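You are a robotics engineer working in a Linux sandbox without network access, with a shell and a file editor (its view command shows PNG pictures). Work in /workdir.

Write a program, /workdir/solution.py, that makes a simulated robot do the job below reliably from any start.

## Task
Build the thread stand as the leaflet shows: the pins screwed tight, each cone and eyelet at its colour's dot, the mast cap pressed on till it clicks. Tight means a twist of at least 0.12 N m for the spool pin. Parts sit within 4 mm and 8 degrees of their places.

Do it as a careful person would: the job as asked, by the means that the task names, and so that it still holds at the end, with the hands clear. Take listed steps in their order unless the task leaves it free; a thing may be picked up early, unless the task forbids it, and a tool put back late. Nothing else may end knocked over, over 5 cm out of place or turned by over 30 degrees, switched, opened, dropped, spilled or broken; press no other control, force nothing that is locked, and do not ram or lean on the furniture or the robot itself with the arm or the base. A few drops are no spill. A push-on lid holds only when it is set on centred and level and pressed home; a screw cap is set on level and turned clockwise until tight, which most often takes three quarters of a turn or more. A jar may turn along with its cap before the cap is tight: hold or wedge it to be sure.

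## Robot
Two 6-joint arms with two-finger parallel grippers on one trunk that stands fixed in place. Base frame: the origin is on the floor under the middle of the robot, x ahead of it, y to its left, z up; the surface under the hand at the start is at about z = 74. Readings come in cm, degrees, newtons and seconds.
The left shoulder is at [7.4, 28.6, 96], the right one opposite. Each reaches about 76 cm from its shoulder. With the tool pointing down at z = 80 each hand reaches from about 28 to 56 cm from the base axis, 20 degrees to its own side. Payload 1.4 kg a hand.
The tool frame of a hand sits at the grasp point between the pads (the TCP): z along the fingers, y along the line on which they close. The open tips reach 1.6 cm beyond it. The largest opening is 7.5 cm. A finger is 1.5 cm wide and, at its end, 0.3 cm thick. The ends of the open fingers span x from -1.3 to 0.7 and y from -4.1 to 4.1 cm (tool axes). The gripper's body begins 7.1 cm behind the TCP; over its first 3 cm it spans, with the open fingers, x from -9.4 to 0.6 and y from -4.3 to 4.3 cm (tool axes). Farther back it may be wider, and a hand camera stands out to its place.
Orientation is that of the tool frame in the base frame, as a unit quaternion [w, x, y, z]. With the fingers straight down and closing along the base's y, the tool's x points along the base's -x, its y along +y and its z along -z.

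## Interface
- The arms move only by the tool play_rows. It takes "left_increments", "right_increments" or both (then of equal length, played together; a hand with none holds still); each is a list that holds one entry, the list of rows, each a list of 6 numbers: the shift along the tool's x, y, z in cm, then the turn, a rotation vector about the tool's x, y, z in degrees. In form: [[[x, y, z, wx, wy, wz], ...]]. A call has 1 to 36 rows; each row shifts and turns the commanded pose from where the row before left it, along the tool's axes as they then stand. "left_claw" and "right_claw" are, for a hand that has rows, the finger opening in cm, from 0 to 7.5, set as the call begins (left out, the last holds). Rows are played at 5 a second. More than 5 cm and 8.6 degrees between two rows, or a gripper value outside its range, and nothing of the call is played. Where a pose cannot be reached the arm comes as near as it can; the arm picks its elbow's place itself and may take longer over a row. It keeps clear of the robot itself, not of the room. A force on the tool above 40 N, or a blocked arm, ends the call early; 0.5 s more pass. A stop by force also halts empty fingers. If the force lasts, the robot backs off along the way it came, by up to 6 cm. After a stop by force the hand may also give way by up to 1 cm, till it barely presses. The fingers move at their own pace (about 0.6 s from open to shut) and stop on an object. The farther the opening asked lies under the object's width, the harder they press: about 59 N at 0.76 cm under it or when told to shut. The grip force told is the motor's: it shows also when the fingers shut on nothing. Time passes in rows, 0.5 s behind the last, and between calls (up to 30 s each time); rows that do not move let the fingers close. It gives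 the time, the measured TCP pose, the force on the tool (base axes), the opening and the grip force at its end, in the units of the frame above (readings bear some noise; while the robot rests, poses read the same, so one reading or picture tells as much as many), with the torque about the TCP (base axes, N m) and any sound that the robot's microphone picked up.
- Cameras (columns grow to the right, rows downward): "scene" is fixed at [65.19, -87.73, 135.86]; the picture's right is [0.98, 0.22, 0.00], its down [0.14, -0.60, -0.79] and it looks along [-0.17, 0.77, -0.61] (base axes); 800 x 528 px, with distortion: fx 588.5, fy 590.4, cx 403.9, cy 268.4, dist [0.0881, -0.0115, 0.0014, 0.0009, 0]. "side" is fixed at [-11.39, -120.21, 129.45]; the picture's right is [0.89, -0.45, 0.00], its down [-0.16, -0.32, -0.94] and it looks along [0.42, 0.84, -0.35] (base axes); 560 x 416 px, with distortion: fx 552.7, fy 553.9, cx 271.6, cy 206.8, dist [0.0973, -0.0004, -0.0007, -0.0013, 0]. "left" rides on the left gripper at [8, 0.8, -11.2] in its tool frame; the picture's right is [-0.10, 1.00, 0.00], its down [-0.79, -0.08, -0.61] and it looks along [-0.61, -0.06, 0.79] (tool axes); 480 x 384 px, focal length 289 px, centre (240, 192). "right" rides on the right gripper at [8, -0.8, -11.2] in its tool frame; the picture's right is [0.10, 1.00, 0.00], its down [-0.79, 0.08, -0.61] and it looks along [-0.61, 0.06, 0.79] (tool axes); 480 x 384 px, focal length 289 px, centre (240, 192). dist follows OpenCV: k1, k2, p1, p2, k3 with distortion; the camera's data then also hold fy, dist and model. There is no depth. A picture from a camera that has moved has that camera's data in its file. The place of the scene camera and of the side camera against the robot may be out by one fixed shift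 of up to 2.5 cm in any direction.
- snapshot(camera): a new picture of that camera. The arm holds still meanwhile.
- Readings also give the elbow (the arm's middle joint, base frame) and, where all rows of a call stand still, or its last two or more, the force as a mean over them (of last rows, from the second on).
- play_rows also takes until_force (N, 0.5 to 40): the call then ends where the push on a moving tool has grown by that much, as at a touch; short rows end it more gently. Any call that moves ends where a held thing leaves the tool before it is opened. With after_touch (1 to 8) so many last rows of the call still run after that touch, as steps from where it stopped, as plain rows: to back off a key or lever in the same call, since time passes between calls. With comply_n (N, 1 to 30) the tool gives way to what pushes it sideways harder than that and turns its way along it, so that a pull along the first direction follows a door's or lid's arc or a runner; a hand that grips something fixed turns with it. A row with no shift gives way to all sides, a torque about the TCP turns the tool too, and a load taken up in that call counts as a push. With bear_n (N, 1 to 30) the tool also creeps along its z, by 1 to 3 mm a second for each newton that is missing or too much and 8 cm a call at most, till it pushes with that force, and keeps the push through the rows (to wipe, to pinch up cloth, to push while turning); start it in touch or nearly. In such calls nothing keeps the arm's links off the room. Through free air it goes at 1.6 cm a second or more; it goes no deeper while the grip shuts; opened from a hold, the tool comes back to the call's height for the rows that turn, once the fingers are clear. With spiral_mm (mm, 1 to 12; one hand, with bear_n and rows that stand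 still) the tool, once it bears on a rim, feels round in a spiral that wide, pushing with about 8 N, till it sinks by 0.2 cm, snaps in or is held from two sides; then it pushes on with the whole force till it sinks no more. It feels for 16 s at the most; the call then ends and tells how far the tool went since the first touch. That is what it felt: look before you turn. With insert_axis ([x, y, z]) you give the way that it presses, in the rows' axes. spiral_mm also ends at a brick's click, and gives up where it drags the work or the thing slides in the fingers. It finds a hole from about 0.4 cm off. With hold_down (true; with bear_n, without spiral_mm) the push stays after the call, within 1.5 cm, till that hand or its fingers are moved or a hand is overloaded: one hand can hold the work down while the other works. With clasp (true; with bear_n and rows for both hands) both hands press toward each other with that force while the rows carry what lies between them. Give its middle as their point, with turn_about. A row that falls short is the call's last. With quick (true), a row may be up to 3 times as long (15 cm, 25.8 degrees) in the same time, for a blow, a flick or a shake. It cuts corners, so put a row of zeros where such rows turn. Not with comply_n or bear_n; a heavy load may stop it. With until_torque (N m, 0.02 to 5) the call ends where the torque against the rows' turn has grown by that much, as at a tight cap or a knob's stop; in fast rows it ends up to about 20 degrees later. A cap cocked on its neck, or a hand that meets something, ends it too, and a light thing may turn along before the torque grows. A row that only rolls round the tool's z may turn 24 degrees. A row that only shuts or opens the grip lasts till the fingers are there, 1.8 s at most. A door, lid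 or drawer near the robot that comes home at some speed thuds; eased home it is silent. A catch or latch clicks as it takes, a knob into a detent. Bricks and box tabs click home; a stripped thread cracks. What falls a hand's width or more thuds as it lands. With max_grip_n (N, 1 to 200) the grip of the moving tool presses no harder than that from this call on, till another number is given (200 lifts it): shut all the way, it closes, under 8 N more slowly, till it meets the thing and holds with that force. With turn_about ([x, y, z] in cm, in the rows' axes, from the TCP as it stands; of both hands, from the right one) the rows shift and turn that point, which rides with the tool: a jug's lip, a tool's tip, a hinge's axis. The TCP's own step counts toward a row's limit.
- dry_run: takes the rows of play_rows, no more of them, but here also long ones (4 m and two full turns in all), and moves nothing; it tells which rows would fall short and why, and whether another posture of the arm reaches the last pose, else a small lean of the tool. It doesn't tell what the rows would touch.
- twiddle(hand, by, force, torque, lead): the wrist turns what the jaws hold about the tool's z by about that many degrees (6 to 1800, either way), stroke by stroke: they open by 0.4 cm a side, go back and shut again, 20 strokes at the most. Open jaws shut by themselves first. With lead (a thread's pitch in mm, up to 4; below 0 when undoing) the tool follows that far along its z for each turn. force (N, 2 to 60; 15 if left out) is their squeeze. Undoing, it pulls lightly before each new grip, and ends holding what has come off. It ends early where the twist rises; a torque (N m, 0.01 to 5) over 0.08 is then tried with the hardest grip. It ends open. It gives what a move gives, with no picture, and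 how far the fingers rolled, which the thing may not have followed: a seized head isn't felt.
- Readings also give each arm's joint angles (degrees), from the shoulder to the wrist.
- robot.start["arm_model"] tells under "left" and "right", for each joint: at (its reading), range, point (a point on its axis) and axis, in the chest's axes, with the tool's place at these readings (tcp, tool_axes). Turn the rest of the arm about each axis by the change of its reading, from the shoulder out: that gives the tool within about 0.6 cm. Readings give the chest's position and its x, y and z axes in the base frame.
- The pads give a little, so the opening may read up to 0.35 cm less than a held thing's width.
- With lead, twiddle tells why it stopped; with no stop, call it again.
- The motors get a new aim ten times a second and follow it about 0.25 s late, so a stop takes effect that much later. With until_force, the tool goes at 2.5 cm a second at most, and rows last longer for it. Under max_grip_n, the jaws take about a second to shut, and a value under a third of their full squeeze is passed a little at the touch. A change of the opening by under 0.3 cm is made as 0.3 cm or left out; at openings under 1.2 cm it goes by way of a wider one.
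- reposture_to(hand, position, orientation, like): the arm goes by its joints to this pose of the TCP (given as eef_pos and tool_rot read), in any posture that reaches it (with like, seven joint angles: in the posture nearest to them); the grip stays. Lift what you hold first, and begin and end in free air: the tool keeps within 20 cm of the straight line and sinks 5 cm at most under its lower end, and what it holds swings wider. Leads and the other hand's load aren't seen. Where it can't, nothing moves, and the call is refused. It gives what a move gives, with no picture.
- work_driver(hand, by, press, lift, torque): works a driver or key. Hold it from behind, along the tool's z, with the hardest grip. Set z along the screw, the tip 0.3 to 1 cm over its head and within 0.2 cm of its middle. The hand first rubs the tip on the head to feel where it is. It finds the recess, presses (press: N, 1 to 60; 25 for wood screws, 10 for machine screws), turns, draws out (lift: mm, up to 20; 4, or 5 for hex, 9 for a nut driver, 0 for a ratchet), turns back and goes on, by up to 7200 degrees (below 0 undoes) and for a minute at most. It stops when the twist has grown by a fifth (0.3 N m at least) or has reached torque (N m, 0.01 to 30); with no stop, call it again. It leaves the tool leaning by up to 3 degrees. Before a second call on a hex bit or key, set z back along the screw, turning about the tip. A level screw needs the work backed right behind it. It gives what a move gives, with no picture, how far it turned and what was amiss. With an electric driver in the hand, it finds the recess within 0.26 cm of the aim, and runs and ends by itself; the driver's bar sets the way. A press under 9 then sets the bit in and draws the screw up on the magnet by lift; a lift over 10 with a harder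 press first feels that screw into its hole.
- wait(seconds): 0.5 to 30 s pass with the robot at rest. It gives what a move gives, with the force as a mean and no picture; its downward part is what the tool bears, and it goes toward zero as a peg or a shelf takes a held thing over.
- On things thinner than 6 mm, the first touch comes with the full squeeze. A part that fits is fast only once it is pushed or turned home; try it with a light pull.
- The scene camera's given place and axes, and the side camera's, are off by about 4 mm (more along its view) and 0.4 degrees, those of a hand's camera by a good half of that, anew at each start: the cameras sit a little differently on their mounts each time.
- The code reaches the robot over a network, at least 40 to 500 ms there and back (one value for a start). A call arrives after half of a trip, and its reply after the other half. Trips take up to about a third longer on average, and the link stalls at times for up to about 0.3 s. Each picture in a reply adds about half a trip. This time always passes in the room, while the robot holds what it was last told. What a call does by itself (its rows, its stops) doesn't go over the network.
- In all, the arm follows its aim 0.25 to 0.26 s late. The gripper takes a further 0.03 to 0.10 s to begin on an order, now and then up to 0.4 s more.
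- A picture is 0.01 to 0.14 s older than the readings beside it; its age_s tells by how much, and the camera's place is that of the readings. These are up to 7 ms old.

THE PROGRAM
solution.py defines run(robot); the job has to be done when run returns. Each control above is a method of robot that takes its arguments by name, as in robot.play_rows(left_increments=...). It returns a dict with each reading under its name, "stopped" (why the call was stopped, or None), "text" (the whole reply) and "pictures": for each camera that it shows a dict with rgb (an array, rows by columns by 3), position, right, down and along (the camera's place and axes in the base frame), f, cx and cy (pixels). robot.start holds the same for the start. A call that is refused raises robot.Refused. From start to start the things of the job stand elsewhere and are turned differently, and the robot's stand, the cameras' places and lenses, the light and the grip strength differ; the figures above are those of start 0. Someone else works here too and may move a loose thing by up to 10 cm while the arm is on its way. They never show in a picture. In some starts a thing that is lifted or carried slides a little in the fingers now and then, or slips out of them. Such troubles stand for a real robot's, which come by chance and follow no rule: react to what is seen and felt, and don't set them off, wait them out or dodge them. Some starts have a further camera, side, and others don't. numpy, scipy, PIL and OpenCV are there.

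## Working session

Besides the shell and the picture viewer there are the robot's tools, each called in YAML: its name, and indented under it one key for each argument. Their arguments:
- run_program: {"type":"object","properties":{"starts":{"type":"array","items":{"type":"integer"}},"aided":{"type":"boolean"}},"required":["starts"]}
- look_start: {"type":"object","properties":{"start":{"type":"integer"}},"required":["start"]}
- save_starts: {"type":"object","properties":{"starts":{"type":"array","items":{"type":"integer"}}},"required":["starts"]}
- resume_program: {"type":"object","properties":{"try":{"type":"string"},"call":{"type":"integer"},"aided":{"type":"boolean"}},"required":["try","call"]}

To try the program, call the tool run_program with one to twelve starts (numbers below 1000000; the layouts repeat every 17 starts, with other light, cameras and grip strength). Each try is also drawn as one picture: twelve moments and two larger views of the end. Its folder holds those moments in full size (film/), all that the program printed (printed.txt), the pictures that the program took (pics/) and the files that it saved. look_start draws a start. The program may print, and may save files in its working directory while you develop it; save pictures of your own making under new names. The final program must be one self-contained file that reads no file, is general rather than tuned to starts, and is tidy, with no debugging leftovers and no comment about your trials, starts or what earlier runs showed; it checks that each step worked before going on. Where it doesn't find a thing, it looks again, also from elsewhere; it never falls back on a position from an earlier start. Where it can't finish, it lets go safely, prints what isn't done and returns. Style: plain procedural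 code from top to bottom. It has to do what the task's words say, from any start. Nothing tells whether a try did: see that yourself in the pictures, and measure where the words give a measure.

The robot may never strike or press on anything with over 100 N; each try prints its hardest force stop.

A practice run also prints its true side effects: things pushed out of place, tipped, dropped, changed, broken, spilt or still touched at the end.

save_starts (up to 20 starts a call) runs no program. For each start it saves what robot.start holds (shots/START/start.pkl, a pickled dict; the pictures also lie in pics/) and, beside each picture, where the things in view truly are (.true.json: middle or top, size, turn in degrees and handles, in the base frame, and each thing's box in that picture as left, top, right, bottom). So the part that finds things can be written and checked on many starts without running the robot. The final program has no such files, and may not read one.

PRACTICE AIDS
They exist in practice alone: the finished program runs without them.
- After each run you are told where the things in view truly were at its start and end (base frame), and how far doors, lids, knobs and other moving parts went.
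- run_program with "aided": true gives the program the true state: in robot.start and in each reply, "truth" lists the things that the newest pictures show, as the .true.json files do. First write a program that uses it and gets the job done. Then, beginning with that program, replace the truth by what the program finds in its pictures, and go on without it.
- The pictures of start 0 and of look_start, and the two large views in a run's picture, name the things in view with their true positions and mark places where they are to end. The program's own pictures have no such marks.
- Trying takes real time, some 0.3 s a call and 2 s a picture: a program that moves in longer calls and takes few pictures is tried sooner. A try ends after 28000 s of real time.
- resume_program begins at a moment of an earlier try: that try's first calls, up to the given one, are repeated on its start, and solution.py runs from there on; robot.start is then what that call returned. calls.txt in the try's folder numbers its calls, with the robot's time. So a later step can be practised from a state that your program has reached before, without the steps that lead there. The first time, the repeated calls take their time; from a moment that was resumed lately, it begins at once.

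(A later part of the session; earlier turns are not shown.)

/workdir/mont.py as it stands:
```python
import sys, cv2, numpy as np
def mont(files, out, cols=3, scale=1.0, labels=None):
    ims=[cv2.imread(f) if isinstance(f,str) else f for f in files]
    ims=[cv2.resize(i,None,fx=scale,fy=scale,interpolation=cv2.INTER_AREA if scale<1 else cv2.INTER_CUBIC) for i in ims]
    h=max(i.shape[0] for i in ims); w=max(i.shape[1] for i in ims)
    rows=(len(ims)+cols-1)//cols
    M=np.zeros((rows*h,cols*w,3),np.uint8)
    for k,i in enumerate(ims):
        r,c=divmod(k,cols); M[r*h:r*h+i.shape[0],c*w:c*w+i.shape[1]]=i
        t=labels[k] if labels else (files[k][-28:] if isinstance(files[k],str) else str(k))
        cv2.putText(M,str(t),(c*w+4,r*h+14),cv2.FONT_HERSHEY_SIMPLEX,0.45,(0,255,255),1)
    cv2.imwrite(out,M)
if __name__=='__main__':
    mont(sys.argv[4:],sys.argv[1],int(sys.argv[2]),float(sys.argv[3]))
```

```bash
cd /workdir; ls runs/002_start0 runs/002_start0/*/; cut -c1-420 runs/002_start0/printed.txt | grep -v "^right\|^chest\|^left_[a-z_ ]*:" | head -70; cat runs/002_start0/calls.txt | head
```

```text
runs/002_start0:
calls.txt
film
film.png
pics
printed.txt
solution.py

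runs/002_start0/film/:
00_0s.png
01_0s.png
02_5s.png
03_5s.png
04_5s.png
05_11s.png
06_11s.png
07_16s.png
08_16s.png
09_16s.png
10_19s.png
11_19s.png

runs/002_start0/pics/:
000_left.json
000_left.png
000_right.json
000_right.png
000_scene.json
000_scene.png
000_side.json
000_side.png
020_left.json
020_left.png
024_left.json
024_left.png
/workdir/runs/002_start0 3.13.15 (main, Aug  5 2026, 12:25:43) [GCC 15.3.0] ['Refused', 'start']
['shots', 'solution.py', 'v', 'mont.py', 'pics', 'start0', 'runs']
time: 1.0
left joints allow a turn about the tool's z of: [170.0, -70.0]
0.6177248954772949
{'stopped': None, 'time': 1.0, 'left_eef_pos': [27.08, 3.89, 96.1], 'left_tool_rot': [0.002, 0.002, 1.0, 0.0], 'left_wrist_force': [0.3, -0.2, -0.7], 'left_mean force': [-0.34, 0.46, -0.18], 'left_wrist_torque': [0.01, 0.0, -0.02], 'left_width': 7.5, 'left_grasp_force': 0.1, 'left_joint angles': [45.8, 20.4, 0.0, 84.7, 74.7, 90.1, 45.6], 'left_elbow': [13.79, 22.01, 120.71], "left joints allow a turn about the tool's
[-2, 0, 0, 0, 0, 0] 5 0.86
{'stopped': None, 'time': 2.6, 'left_eef_pos': [37.09, 3.94, 96.15], 'left_tool_rot': [0.002, 0.0, 1.0, 0.001], 'left_wrist_force': [-8.4, 5.1, -3.0], 'left_wrist_torque': [-0.02, -0.06, 0.03], 'left_width': 7.5, 'left_grasp_force': 0.0, 'left_joint angles': [36.4, 40.3, 0.0, 54.3, 85.2, 90.3, 36.4], 'left_elbow': [21.3, 18.71, 116.1], "left joints allow a turn about the tool's z of": [160.0, -80.0]} []
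[0, 0, 0, 0, 0, 0] 2 0.51
{'stopped': None, 'time': 3.6, 'left_eef_pos': [37.12, 3.92, 96.17], 'left_tool_rot': [0.003, 0.0, 1.0, 0.0], 'left_wrist_force': [-3.5, 2.5, -2.0], 'left_mean force': [-3.68, 2.91, -1.67], 'left_wrist_torque': [0.04, -0.01, -0.01], 'left_width': 7.5, 'left_grasp_force': 0.1, 'left_joint angles': [36.4, 40.2, 0.0, 54.3, 85.2, 90.3, 36.4], 'left_elbow': [21.31, 18.72, 116.19], "left joints allow a turn about the tool'
[2, 0, 0, 0, 0, 0] 5 0.86
{'stopped': None, 'time': 5.3, 'left_eef_pos': [27.17, 3.82, 96.06], 'left_tool_rot': [0.001, 0.003, 1.0, 0.001], 'left_wrist_force': [3.7, -4.6, 1.2], 'left_wrist_torque': [0.04, 0.06, -0.04], 'left_width': 7.5, 'left_grasp_force': 0.1, 'left_joint angles': [45.8, 20.9, 0.0, 84.2, 74.9, 90.2, 45.4], 'left_elbow': [14.0, 21.8, 120.71], "left joints allow a turn about the tool's z of": [170.0, -70.0]} []
[0, 0, -2, 0, 0, 0] 5 0.94
{'stopped': None, 'time': 6.5, 'left_eef_pos': [27.07, 3.86, 101.68], 'left_tool_rot': [0.002, 0.003, 1.0, 0.0], 'left_wrist_force': [-4.2, 5.0, -3.5], 'left_wrist_torque': [-0.06, -0.04, 0.0], 'left_width': 7.5, 'left_grasp_force': 0.0, 'left_joint angles': [45.8, 21.7, 0.0, 70.2, 88.0, 90.1, 45.5], 'left_elbow': [14.2, 21.59, 120.51], 'left hand out of reach, approached as far as the arm can': 'row 3 (row 3: joint 
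[0, 0, 2, 0, 0, 0] 5 0.84
{'stopped': None, 'time': 8.1, 'left_eef_pos': [27.28, 3.85, 91.79], 'left_tool_rot': [0.003, 0.001, 1.0, -0.001], 'left_wrist_force': [-0.3, -0.6, 2.7], 'left_wrist_torque': [0.04, 0.05, 0.05], 'left_width': 7.5, 'left_grasp_force': 0.1, 'left_joint angles': [45.6, 21.7, 0.0, 92.8, 65.2, 90.1, 45.5], 'left_elbow': [14.2, 21.59, 120.51], "left joints allow a turn about the tool's z of": [170.0, -70.0]} []
[0, 0.1, 0, 0, 0, 0] 1 0.43
{'stopped': None, 'time': 8.9, 'left_eef_pos': [27.17, 3.98, 91.67], 'left_tool_rot': [0.001, 0.0, 1.0, 0.001], 'left_wrist_force': [1.9, -1.7, 0.8], 'left_wrist_torque': [0.01, 0.01, 0.03], 'left_width': 7.5, 'left_grasp_force': 0.0, 'left_joint angles': [45.5, 21.6, 0.0, 93.2, 65.1, 90.1, 45.5], 'left_elbow': [14.2, 21.59, 120.51], "left joints allow a turn about the tool's z of": [170.0, -70.0]} []
[0, 0.1, 0, 0, 0, 0] 1 0.41
{'stopped': None, 'time': 9.7, 'left_eef_pos': [27.1, 4.09, 91.65], 'left_tool_rot': [0.001, 0.0, 1.0, 0.001], 'left_wrist_force': [2.1, -1.6, -0.1], 'left_wrist_torque': [0.01, 0.01, -0.01], 'left_width': 7.5, 'left_grasp_force': 0.0, 'left_joint angles': [45.5, 21.4, 0.0, 93.6, 65.0, 90.1, 45.5], 'left_elbow': [14.2, 21.7, 120.62], "left joints allow a turn about the tool's z of": [170.0, -70.0]} []
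[0, 0.1, 0, 0, 0, 0] 1 0.41
{'stopped': None, 'time': 10.6, 'left_eef_pos': [27.11, 4.19, 91.61], 'left_tool_rot': [0.001, 0.0, 1.0, 0.001], 'left_wrist_force': [2.2, -2.9, 0.4], 'left_wrist_torque': [0.03, 0.04, 0.0], 'left_width': 7.5, 'left_grasp_force': 0.1, 'left_joint angles': [45.4, 21.3, 0.0, 93.8, 64.9, 90.1, 45.3], 'left_elbow': [14.1, 21.7, 120.58], "left joints allow a turn about the tool's z of": [170.0, -70.0]} []
[0, 0.1, 0, 0, 0, 0] 1 0.68
{'stopped': None, 'time': 11.4, 'left_eef_pos': [27.08, 4.28, 91.64], 'left_tool_rot': [0.001, 0.0, 1.0, 0.001], 'left_wrist_force': [1.4, -3.4, 0.4], 'left_wrist_torque': [0.03, -0.01, 0.0], 'left_width': 7.5, 'left_grasp_force': 0.2, 'left_joint angles': [45.4, 21.0, 0.0, 94.1, 64.9, 90.1, 45.3], 'left_elbow': [14.08, 21.81, 120.6], "left joints allow a turn about the tool's z of": [170.0, -70.0]} []
[0, 0.1, 0, 0, 0, 0] 1 0.43
{'stopped': None, 'time': 12.2, 'left_eef_pos': [27.08, 4.37, 91.69], 'left_tool_rot': [0.001, 0.001, 1.0, 0.001], 'left_wrist_force': [2.0, -1.8, -2.7], 'left_wrist_torque': [-0.01, -0.04, -0.01], 'left_width': 7.5, 'left_grasp_force': 0.1, 'left_joint angles': [45.3, 20.8, 0.0, 94.3, 64.8, 90.1, 45.2], 'left_elbow': [14.01, 21.91, 120.71], "left joints allow a turn about the tool's z of": [170.0, -70.0]} []
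[0, -0.1, 0, 0, 0, 0] 1 0.41
{'stopped': None, 'time': 13.0, 'left_eef_pos': [27.1, 4.27, 91.73], 'left_tool_rot': [0.002, 0.002, 1.0, 0.0], 'left_wrist_force': [-0.5, 0.7, -0.1], 'left_wrist_torque': [-0.02, -0.03, 0.05], 'left_width': 7.5, 'left_grasp_force': 0.0, 'left_joint angles': [45.3, 20.9, 0.0, 94.0, 64.9, 90.2, 45.2], 'left_elbow': [14.01, 21.91, 120.71], "left joints allow a turn about the tool's z of": [170.0, -70.0]} []
[0, -0.1, 0, 0, 0, 0] 1 0.44
{'stopped': None, 'time': 13.9, 'left_eef_pos': [27.14, 4.17, 91.72], 'left_tool_rot': [0.003, 0.002, 1.0, -0.001], 'left_wrist_force': [-1.6, 2.2, -0.7], 'left_wrist_torque': [-0.01, -0.03, 0.0], 'left_width': 7.5, 'left_grasp_force': 0.1, 'left_joint angles': [45.4, 21.0, 0.0, 93.8, 64.9, 90.1, 45.2], 'left_elbow': [14.1, 21.79, 120.58], "left joints allow a turn about the tool's z of": [170.0, -70.0]} []
[0, -0.1, 0, 0, 0, 0] 1 0.47
{'stopped': None, 'time': 14.7, 'left_eef_pos': [27.14, 4.12, 91.64], 'left_tool_rot': [0.002, 0.003, 1.0, 0.0], 'left_wrist_force': [-2.2, 3.5, -1.4], 'left_wrist_torque': [0.01, 0.0, -0.06], 'left_width': 7.5, 'left_grasp_force': 0.0, 'left_joint angles': [45.5, 21.3, 0.0, 93.7, 64.9, 90.1, 45.2], 'left_elbow': [14.11, 21.69, 120.59], "left joints allow a turn about the tool's z of": [170.0, -70.0]} []
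[0, -0.1, 0, 0, 0, 0] 1 0.43
{'stopped': None, 'time': 15.5, 'left_eef_pos': [27.14, 3.99, 91.71], 'left_tool_rot': [0.002, 0.003, 1.0, 0.0], 'left_wrist_force': [-3.5, 4.6, -0.9], 'left_wrist_torque': [0.0, 0.03, 0.01], 'left_width': 7.5, 'left_grasp_force': 0.1, 'left_joint angles': [45.6, 21.4, 0.0, 93.4, 65.0, 90.1, 45.3], 'left_elbow': [14.11, 21.69, 120.59], "left joints allow a turn about the tool's z of": [170.0, -70.0]} []
[0, -0.1, 0, 0, 0, 0] 1 0.41
{'stopped': None, 'time': 16.3, 'left_eef_pos': [27.13, 3.99, 91.72], 'left_tool_rot': [0.002, 0.003, 1.0, 0.0], 'left_wrist_force': [-1.9, 1.9, -1.2], 'left_wrist_torque': [-0.03, -0.02, -0.01], 'left_width': 7.5, 'left_grasp_force': 0.1, 'left_joint angles': [45.6, 21.4, 0.0, 93.5, 65.0, 90.1, 45.3], 'left_elbow': [14.11, 21.69, 120.59], "left joints allow a turn about the tool's z of": [170.0, -70.0]} []
0.6575613021850586 taken dict_keys(['stopped', 'text', 'taken', 'truth', 'pictures'])
{'stopped': None, 'text': 'left hand would fall short: row 1, 2, 3 (row 1: joint 4 at its end (1 is at the shoulder); short by 4.1 cm and 0.0 degrees; no clear posture reaches the last pose from here)', 'left hand would fall short': 'row 1, 2, 3 (row 1: joint 4 at its end (1 is at the shoulder); short by 4.1 cm and 0.0 degrees; no clear posture reaches the last pose from here)', 'truth': [{'name': 'thread stand base'
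time: 17.7
time: 19.2
left joints allow a turn about the tool's z of: [170.0, -70.0]
1 1.0 s play_rows
2 2.6 s play_rows
3 3.6 s play_rows
4 5.3 s play_rows
5 6.5 s play_rows
6 8.1 s play_rows
7 8.9 s play_rows
8 9.7 s play_rows
9 10.6 s play_rows
10 11.4 s play_rows
```

```bash
cd /workdir; python3 mont.py v/a.png 2 1.6 runs/002_start0/pics/020_left.png runs/002_start0/pics/024_left.png
```

```text
(no output)
```

View /workdir/v/a.png

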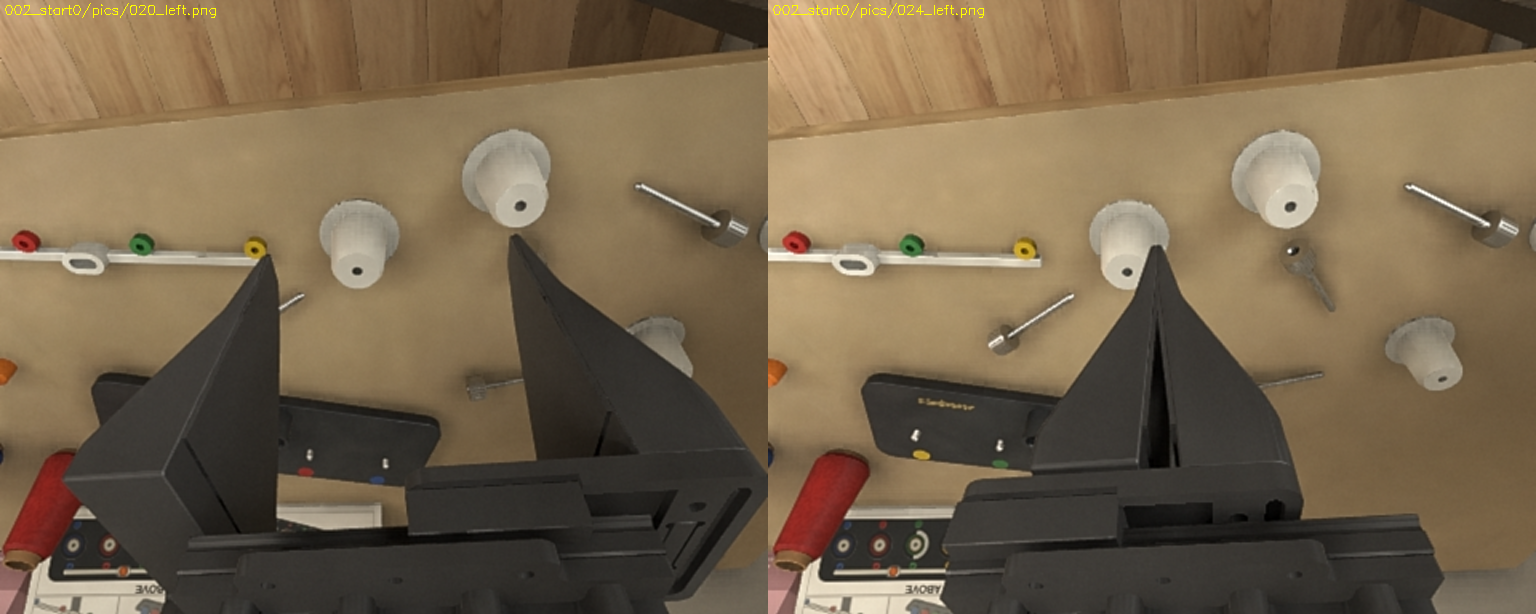

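```bash
cd /workdir; mkdir -p src; cat > src/kin.py <<'E'
import numpy as np
from scipy.spatial.transform import Rotation as Rot
X,Y,Z=np.eye(3)
SIDE={'left':1,'right':-1}
QLO=np.array([-148,-88,2,-88,2,-118.]); QHI=np.array([173,118,175,88,178,118.])
def rot(axis,deg):
    return Rot.from_rotvec(np.radians(deg)*np.asarray(axis,float)).as_matrix()
def pose(R,p):
    T=np.eye(4); T[:3,:3]=R; T[:3,3]=p; return T
def inv(T):
    return pose(T[:3,:3].T,-T[:3,:3].T@T[:3,3])
def fk(hand,q,frames=False):
    """q in own convention: q0 azimuth, q4 side lean (0 = none), q5 roll."""
    R=rot(Z,q[0]); p=np.array([6,30*SIDE[hand],96.])+2*R[:,0]; pts=[p]
    R=R@rot(Y,q[1]); p=p+26.4*R[:,2]; pts.append(p)
    R=R@rot(Y,q[2]); p=p+R@[-6,0,24.5]; pts.append(p)
    R=R@rot(Y,q[3]); p=p+7.39*R[:,2]; pts.append(p)
    R=R@rot(X,q[4])@rot(Z,q[5]); p=p+R@[4.4,0,16.64]
    return (pose(R,p),pts) if frames else pose(R,p)
def ik(hand,T):
    R=T[:3,:3]; w=T[:3,3]-R@[4.4,0,16.64]-[6,30*SIDE[hand],96.]
    q0=np.degrees(np.arctan2(w[1],w[0])); R1=rot(Z,-q0)@R
    pitch,q4,q5=Rot.from_matrix(R1).as_euler('YXZ',degrees=True)
    pitch=(pitch+30)%360-30
    r=np.hypot(w[0],w[1])-2-7.39*np.sin(np.radians(pitch)); h=w[2]-7.39*np.cos(np.radians(pitch))
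    l1,l2=26.4,np.hypot(6,24.5); c=(r*r+h*h-l1*l1-l2*l2)/(2*l1*l2)
    if abs(c)>1: return None
    b=np.arccos(c); q1=np.degrees(np.arctan2(r,h)-np.arctan2(l2*np.sin(b),l1+l2*c))
    q2=np.degrees(b+np.arctan2(6,24.5))
    return np.array([q0,q1,q2,pitch-q1-q2,q4,q5])
def margin(q):
    if q is None: return -99
    return min(q[1]+88,118-q[1],q[2]-14,175-q[2],88-abs(q[3]),88-abs(q[4]),118-abs(q[5]))
def tool(p,azim,tilt=0,roll=0):
    """tool leaning outward (toward azim) by tilt, camera above/behind"""
    return pose(rot(Z,azim)@rot(Y,180-tilt)@rot(Z,roll),p)
def read(r,hand):
    w,x,y,z=r[hand+'_tool_rot']
    return pose(Rot.from_quat([x,y,z,w]).as_matrix(),r[hand+'_eef_pos'])
def row_between(A,B):
    D=inv(A)@B
    return [float(v) for v in (*D[:3,3],*np.degrees(Rot.from_matrix(D[:3,:3]).as_rotvec()))]
def azim(hand,p): return np.degrees(np.arctan2(p[1]-30*SIDE[hand],p[0]-6))
E
cat > src/devmove.py <<'E'
import pickle, time
S={}
def call(robot,name,**kw):
    r=getattr(robot,name)(**kw)
    if 'left_eef_pos' in r: S['r']=r
    if 'truth' in r: S['truth']=r['truth']
    return r
def now(hand): return read(S['r'],hand)
def play(robot,hand,poses,claw=None,**kw):
    rows=[];A=now(hand)
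    for B in poses: rows.append(row_between(A,B)); A=B
    if claw is not None: kw[hand+'_claw']=claw
    for i in range(0,len(rows),36):
        r=call(robot,'play_rows',**{hand+'_increments':[rows[i:i+36]]},**kw)
        for k in r:
            if 'reach' in k or 'short' in k: print('  !!',k,r[k])
        if r['stopped']: print('  stopped:',r['stopped']); break
    return r
def line(A,B,step=3.,turn=7.):
    d=np.array(row_between(A,B)); n=int(max(1,np.ceil(np.linalg.norm(d[:3])/step),np.ceil(np.linalg.norm(d[3:])/turn)))
    return [pose(A[:3,:3]@rot(d[3:],k/n),A[:3,3]+(B[:3,3]-A[:3,3])*k/n) for k in range(1,n+1)]
def swing(hand,A,B,step=4.,turn=8.):
    qa,qb=ik(hand,A),ik(hand,B)
    assert margin(qb)>0,('unreachable',hand,B[:3,3],qb)
    for n in range(1,200):
        P=[A]+[fk(hand,qa+(qb-qa)*k/n) for k in range(1,n+1)]
        d=np.array([row_between(a,b) for a,b in zip(P,P[1:])])
        if np.linalg.norm(d[:,:3],axis=1).max()<step and np.linalg.norm(d[:,3:],axis=1).max()<turn: return P[1:]
def go(robot,hand,T,**kw): return play(robot,hand,swing(hand,now(hand),T),**kw)
def straight(robot,hand,T,step=3.,**kw): return play(robot,hand,line(now(hand),T,step),**kw)
LOG=[]
def snap(robot,cam,tag=''):
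    r=robot.snapshot(camera=cam); p=r['pictures'][cam]
    LOG.append(dict(cam=cam,tag=tag,pic=p,r={k:v for k,v in S['r'].items() if k not in('text','pictures','truth')},truth=r.get('truth')))
    pickle.dump(LOG,open('log.pkl','wb'))
    return p
def things(name,truth=None): return [t for t in (truth or S['truth']) if t['name']==name]
def brief(hand,r=None):
    r=r or S['r']
    return ' '.join(f"{k.replace(hand+'_','')}={v}" for k,v in r.items() if k not in('text','pictures','truth') and v is not None and not k.startswith(('chest','right' if hand=='left' else 'left')) and 'elbow' not in k and 'joint' not in k)
E
python3 - <<'E'
import sys; sys.path.insert(0,'src')
from kin import *
import pickle
np.set_printoptions(precision=2,suppress=True)
for s in (0,3):
    d=pickle.load(open(f'shots/{s}/start.pkl','rb'))
    for h in('left','right'):
        T=read(d,h); q=ik(h,T); print(h,q,d[h+'_joint angles'],np.abs(fk(h,q)-T).max())
for z in (76,80,85,90,95,100,103):
    print(z,[ (t,[ (min(v),max(v)) for v in [[r for r in range(15,85) if margin(ik('left',tool([6+r,30,z],0,t)))>3]] if v]) for t in (0,15,30,45,60,75,90)])
E
```

```text
left [-45.78  20.44  84.67  74.74  -0.16 -45.55] [45.7, 20.4, 0.0, 84.7, 74.7, 90.1, 45.6] 1.4210854715202004e-14
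right [-46.67  23.48  80.45  75.82   0.4  -46.55] [-46.6, 23.4, 0.0, 80.5, 75.8, 90.4, -46.5] 3.552713678800501e-15
left [-20.47  19.67  85.69  74.4   -0.33 -20.24] [20.4, 19.6, 0.0, 85.8, 74.3, 90.3, 20.2] 1.4210854715202004e-14
right [30.37 14.99 81.56 83.34 -0.2  30.25] [30.4, 15.0, 0.0, 81.5, 83.4, 89.8, 30.3] 3.552713678800501e-15
76 [(0, [(15, 49)]), (15, [(15, 55)]), (30, [(20, 61)]), (45, [(26, 67)]), (60, [(33, 72)]), (75, [(47, 74)]), (90, [(60, 75)])]
80 [(0, [(15, 48)]), (15, [(15, 54)]), (30, [(18, 61)]), (45, [(25, 67)]), (60, [(31, 72)]), (75, [(44, 75)]), (90, [(58, 76)])]
85 [(0, [(15, 47)]), (15, [(15, 53)]), (30, [(15, 60)]), (45, [(20, 66)]), (60, [(30, 71)]), (75, [(36, 75)]), (90, [(55, 77)])]
90 [(0, [(15, 44)]), (15, [(15, 52)]), (30, [(15, 58)]), (45, [(15, 65)]), (60, [(19, 71)]), (75, [(33, 75)]), (90, [(49, 77)])]
95 [(0, [(15, 40)]), (15, [(15, 49)]), (30, [(15, 56)]), (45, [(15, 63)]), (60, [(17, 70)]), (75, [(27, 74)]), (90, [(36, 77)])]
100 [(0, [(15, 33)]), (15, [(15, 46)]), (30, [(15, 54)]), (45, [(15, 61)]), (60, [(15, 68)]), (75, [(20, 73)]), (90, [(32, 76)])]
103 [(0, []), (15, [(15, 42)]), (30, [(15, 52)]), (45, [(15, 59)]), (60, [(15, 66)]), (75, [(18, 72)]), (90, [(24, 76)])]
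```

```bash
cd /workdir; cat > mk.sh <<'E'
#!/bin/bash
cat "$@" > /workdir/solution.py
E
chmod +x mk.sh; cat > src/t1.py <<'E'
CAM={'left':np.array([8,0.8,-11.2]),'right':np.array([8,-0.8,-11.2])}
def aim(hand,target,dist,az,tilt,off=25):
    """tool pose whose camera sees target at distance dist, 'off' degrees from tool z"""
    R=tool([0,0,0],az,tilt)[:3,:3]
    p=CAM[hand]+dist*np.array([-np.sin(np.radians(off)),0,np.cos(np.radians(off))])
    return pose(R,np.array(target)-R@p)
def run(robot):
    S['r']=robot.start; S['truth']=robot.start['truth']
    b=np.array(things('thread stand base')[0]['centre'])
    call(robot,'play_rows',left_increments=[[[0]*6]],right_increments=[[[0]*6]],left_claw=0,right_claw=0)
    def look(h,t,d,az,tilt,tag,off=22):
        T=aim(h,t,d,az,tilt,off)
        if margin(ik(h,T))<2: print('skip',tag,T[:3,3],ik(h,T)); return
        go(robot,h,T); snap(robot,h,tag)
    look('left',[41,14.3,75],19,-20,0,'pin')
    look('left',[35.7,22.8,75],19,-20,0,'pin')
    look('left',[35.7,22.8,75],19,40,20,'pin')
    look('left',[32.2,10.8,76],20,-30,-10,'holder')
    look('left',[48.8,24.2,76],20,-10,35,'holder')
    look('left',[35,-9,75],20,-50,0,'guide')
    go(robot,'left',tool([30,20,95],-20,0))
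    look('right',[35.6,-43,84],24,0,10,'mast')
    look('right',[35.6,-43,87],17,0,0,'mast')
    look('right',[35.6,-43,87],24,0,-10,'mast')
    go(robot,'right',tool([35,-25,95],0,0))
    look('right',[35,-18.6,75],30,0,-15,'guide')
    look('right',[35,-18.6,75],18,0,-15,'guide')
    look('right',[46,-27,75],18,0,0,'cap')
    look('right',b,30,-10,0,'base')
    look('right',b,30,-15,15,'base')
    look('right',b+[-3,0,0],20,-15,15,'base')
    look('right',b+[-3,0,0],20,-15,35,'base')
    look('right',b+[-3,-10,0],18,0,20,'base')
    go(robot,'right',tool([38,-20,95],0,0))
    go(robot,'right',tool([45,-15,100],0,50));snap(robot,'right','leaflet')
    go(robot,'right',tool([38,-20,95],0,0))
    go(robot,'right',tool([30,-20,95],90,45))
    go(robot,'left',tool([32,8,102],0,10),claw=7.5); snap(robot,'right','grip'); snap(robot,'scene','grip')
    go(robot,'left',tool([36,8,98],-90,0),claw=2); snap(robot,'right','grip');  snap(robot,'scene','grip')
E
./mk.sh src/kin.py src/devmove.py src/t1.py
```

```text
(no output)
```

run_program:
  starts: [0]
  aided: true

```text
start 0: the program ran to its end; ended at 45 s after 42 calls; force stops 0; side effects: none; picture: runs/003_start0/film.png
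truly, at the start (base frame, cm): thread stand base middle [58.2, -10.9, 76.2], turned 71.0 degrees; cone holder middle [37.8, 31.8, 76.2], turned -94.0 degrees; thread cone middle [60.1, -53.2, 79.5], turned 54.0 degrees; cone holder middle [32.2, 10.8, 76.2], turned -100.0 degrees; thread cone middle [46.3, -50.6, 79.5], turned 136.0 degrees; cone holder middle [48.8, 24.2, 76.2], turned 138.0 degrees; thread cone middle [61.6, -34.1, 79.5], turned -16.0 degrees; cone holder middle [35.9, 0.9, 76.2], turned -5.0 degrees; thread cone middle [57.5, -42.8, 79.5], turned -113.0 degrees; mast tube middle [35.7, -39.7, 81.0], turned -91.0 degrees; mast extension middle [35.6, -46.1, 81.1], turned -91.0 degrees; thread guide middle [35.0, -18.6, 74.7], turned -98.0 degrees; spool pin middle [42.5, -7.6, 74.7], turned 118.0 degrees; spool pin middle [41.0, 14.3, 74.7], turned 31.0 degrees; spool pin middle [52.2, 12.7, 74.7], turned 92.0 degrees; spool pin middle [35.7, 22.8, 74.7], turned -118.0 degrees
truly, at the end (base frame, cm): thread stand base middle [58.2, -10.9, 76.2], turned 71.0 degrees; cone holder middle [37.8, 31.8, 76.2], turned -94.0 degrees; thread cone middle [60.1, -53.2, 79.5], turned 54.0 degrees; cone holder middle [32.2, 10.8, 76.2], turned -100.0 degrees; thread cone middle [46.3, -50.6, 79.5], turned 136.0 degrees; cone holder middle [48.8, 24.2, 76.2], turned 138.0 degrees; thread cone middle [61.6, -34.1, 79.5], turned -16.0 degrees; cone holder middle [35.9, 0.9, 76.2], turned -5.0 degrees; thread cone middle [57.5, -42.8, 79.5], turned -113.0 degrees; mast tube middle [35.7, -39.7, 81.0], turned -91.0 degrees; mast extension middle [35.6, -46.1, 81.1], turned -91.0 degrees; thread guide middle [35.0, -18.6, 74.7], turned -98.0 degrees; spool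 pin middle [42.5, -7.6, 74.7], turned 118.0 degrees; spool pin middle [41.0, 14.3, 74.7], turned 31.0 degrees; spool pin middle [52.2, 12.7, 74.7], turned 92.0 degrees; spool pin middle [35.7, 22.8, 74.7], turned -118.0 degrees
skip guide [34.71361579 -9.90327965 82.34367709] None
skip mast [ 36.54372185 -42.2         98.05651016] [-17.90246056  31.5352      66.61388426  91.37581808   3.05984641
 -17.6474772 ]
skip base [55.14991624 -9.54984665 92.81551564] None
```

```bash
cd /workdir; cat > showlog.py <<'E'
import sys,pickle,cv2
from mont import mont
def show(run,idx=None,cols=3,scale=1.3,out='/workdir/v/a.png',crop=None):
    L=pickle.load(open(run+'/log.pkl','rb'))
    idx=range(len(L)) if idx is None else idx
    ims=[L[i]['pic']['rgb'][:,:,::-1].copy() for i in idx]
    if crop: ims=[i[crop[1]:crop[3],crop[0]:crop[2]] for i in ims]
    mont(ims,out,cols,scale,[f"{i} {L[i]['tag']}" for i in idx])
if __name__=='__main__':
    a=sys.argv
    show(a[1],eval(a[2]) if len(a)>2 else None,int(a[3]) if len(a)>3 else 3,float(a[4]) if len(a)>4 else 1.3,crop=eval(a[5]) if len(a)>5 else None)
E
python3 showlog.py runs/003_start0 "range(16)" 4 1.0 "(0,0,480,300)"
```

```text
(no output)
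```

View /workdir/v/a.png

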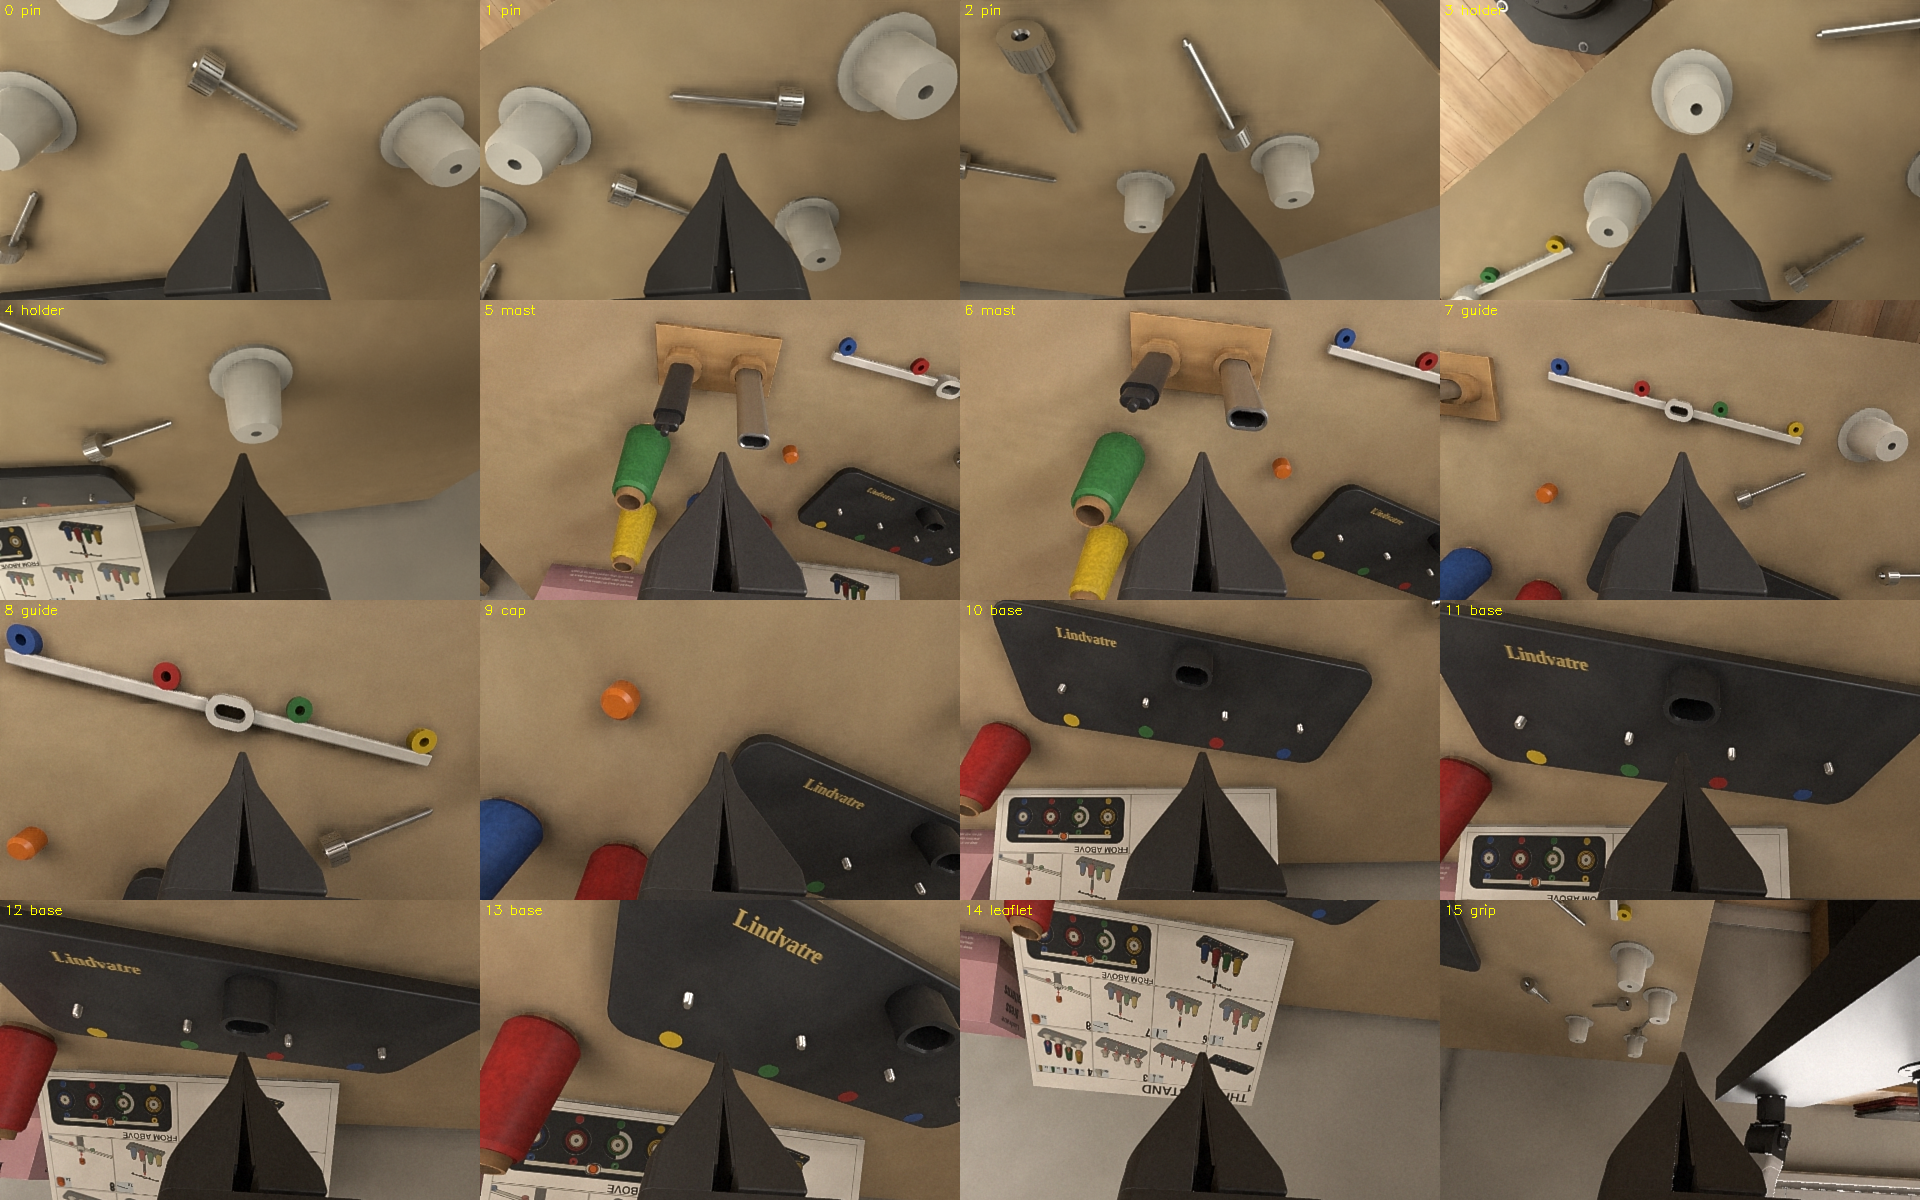

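```bash
cd /workdir; python3 - <<'E'
import pickle,cv2
from mont import mont
L=pickle.load(open('runs/003_start0/log.pkl','rb'))
def c(i,x,y,w=160,h=130,s=4):
    im=L[i]['pic']['rgb'][y:y+h,x:x+w,::-1]; return cv2.resize(im,None,fx=s,fy=s,interpolation=cv2.INTER_CUBIC)
import numpy as np
g=lambda i:(255*(i/255.)**0.6).astype(np.uint8)
mont([c(1,180,40),c(2,10,10),g(c(6,150,20)),g(c(5,150,30)),c(8,150,50),g(c(11,170,40))],'v/a.png',3,1)
mont([L[i]['pic']['rgb'][:,:,::-1].copy() for i in (16,17,18)],'v/b.png',3,0.8)
E
```

```text
(no output)
```

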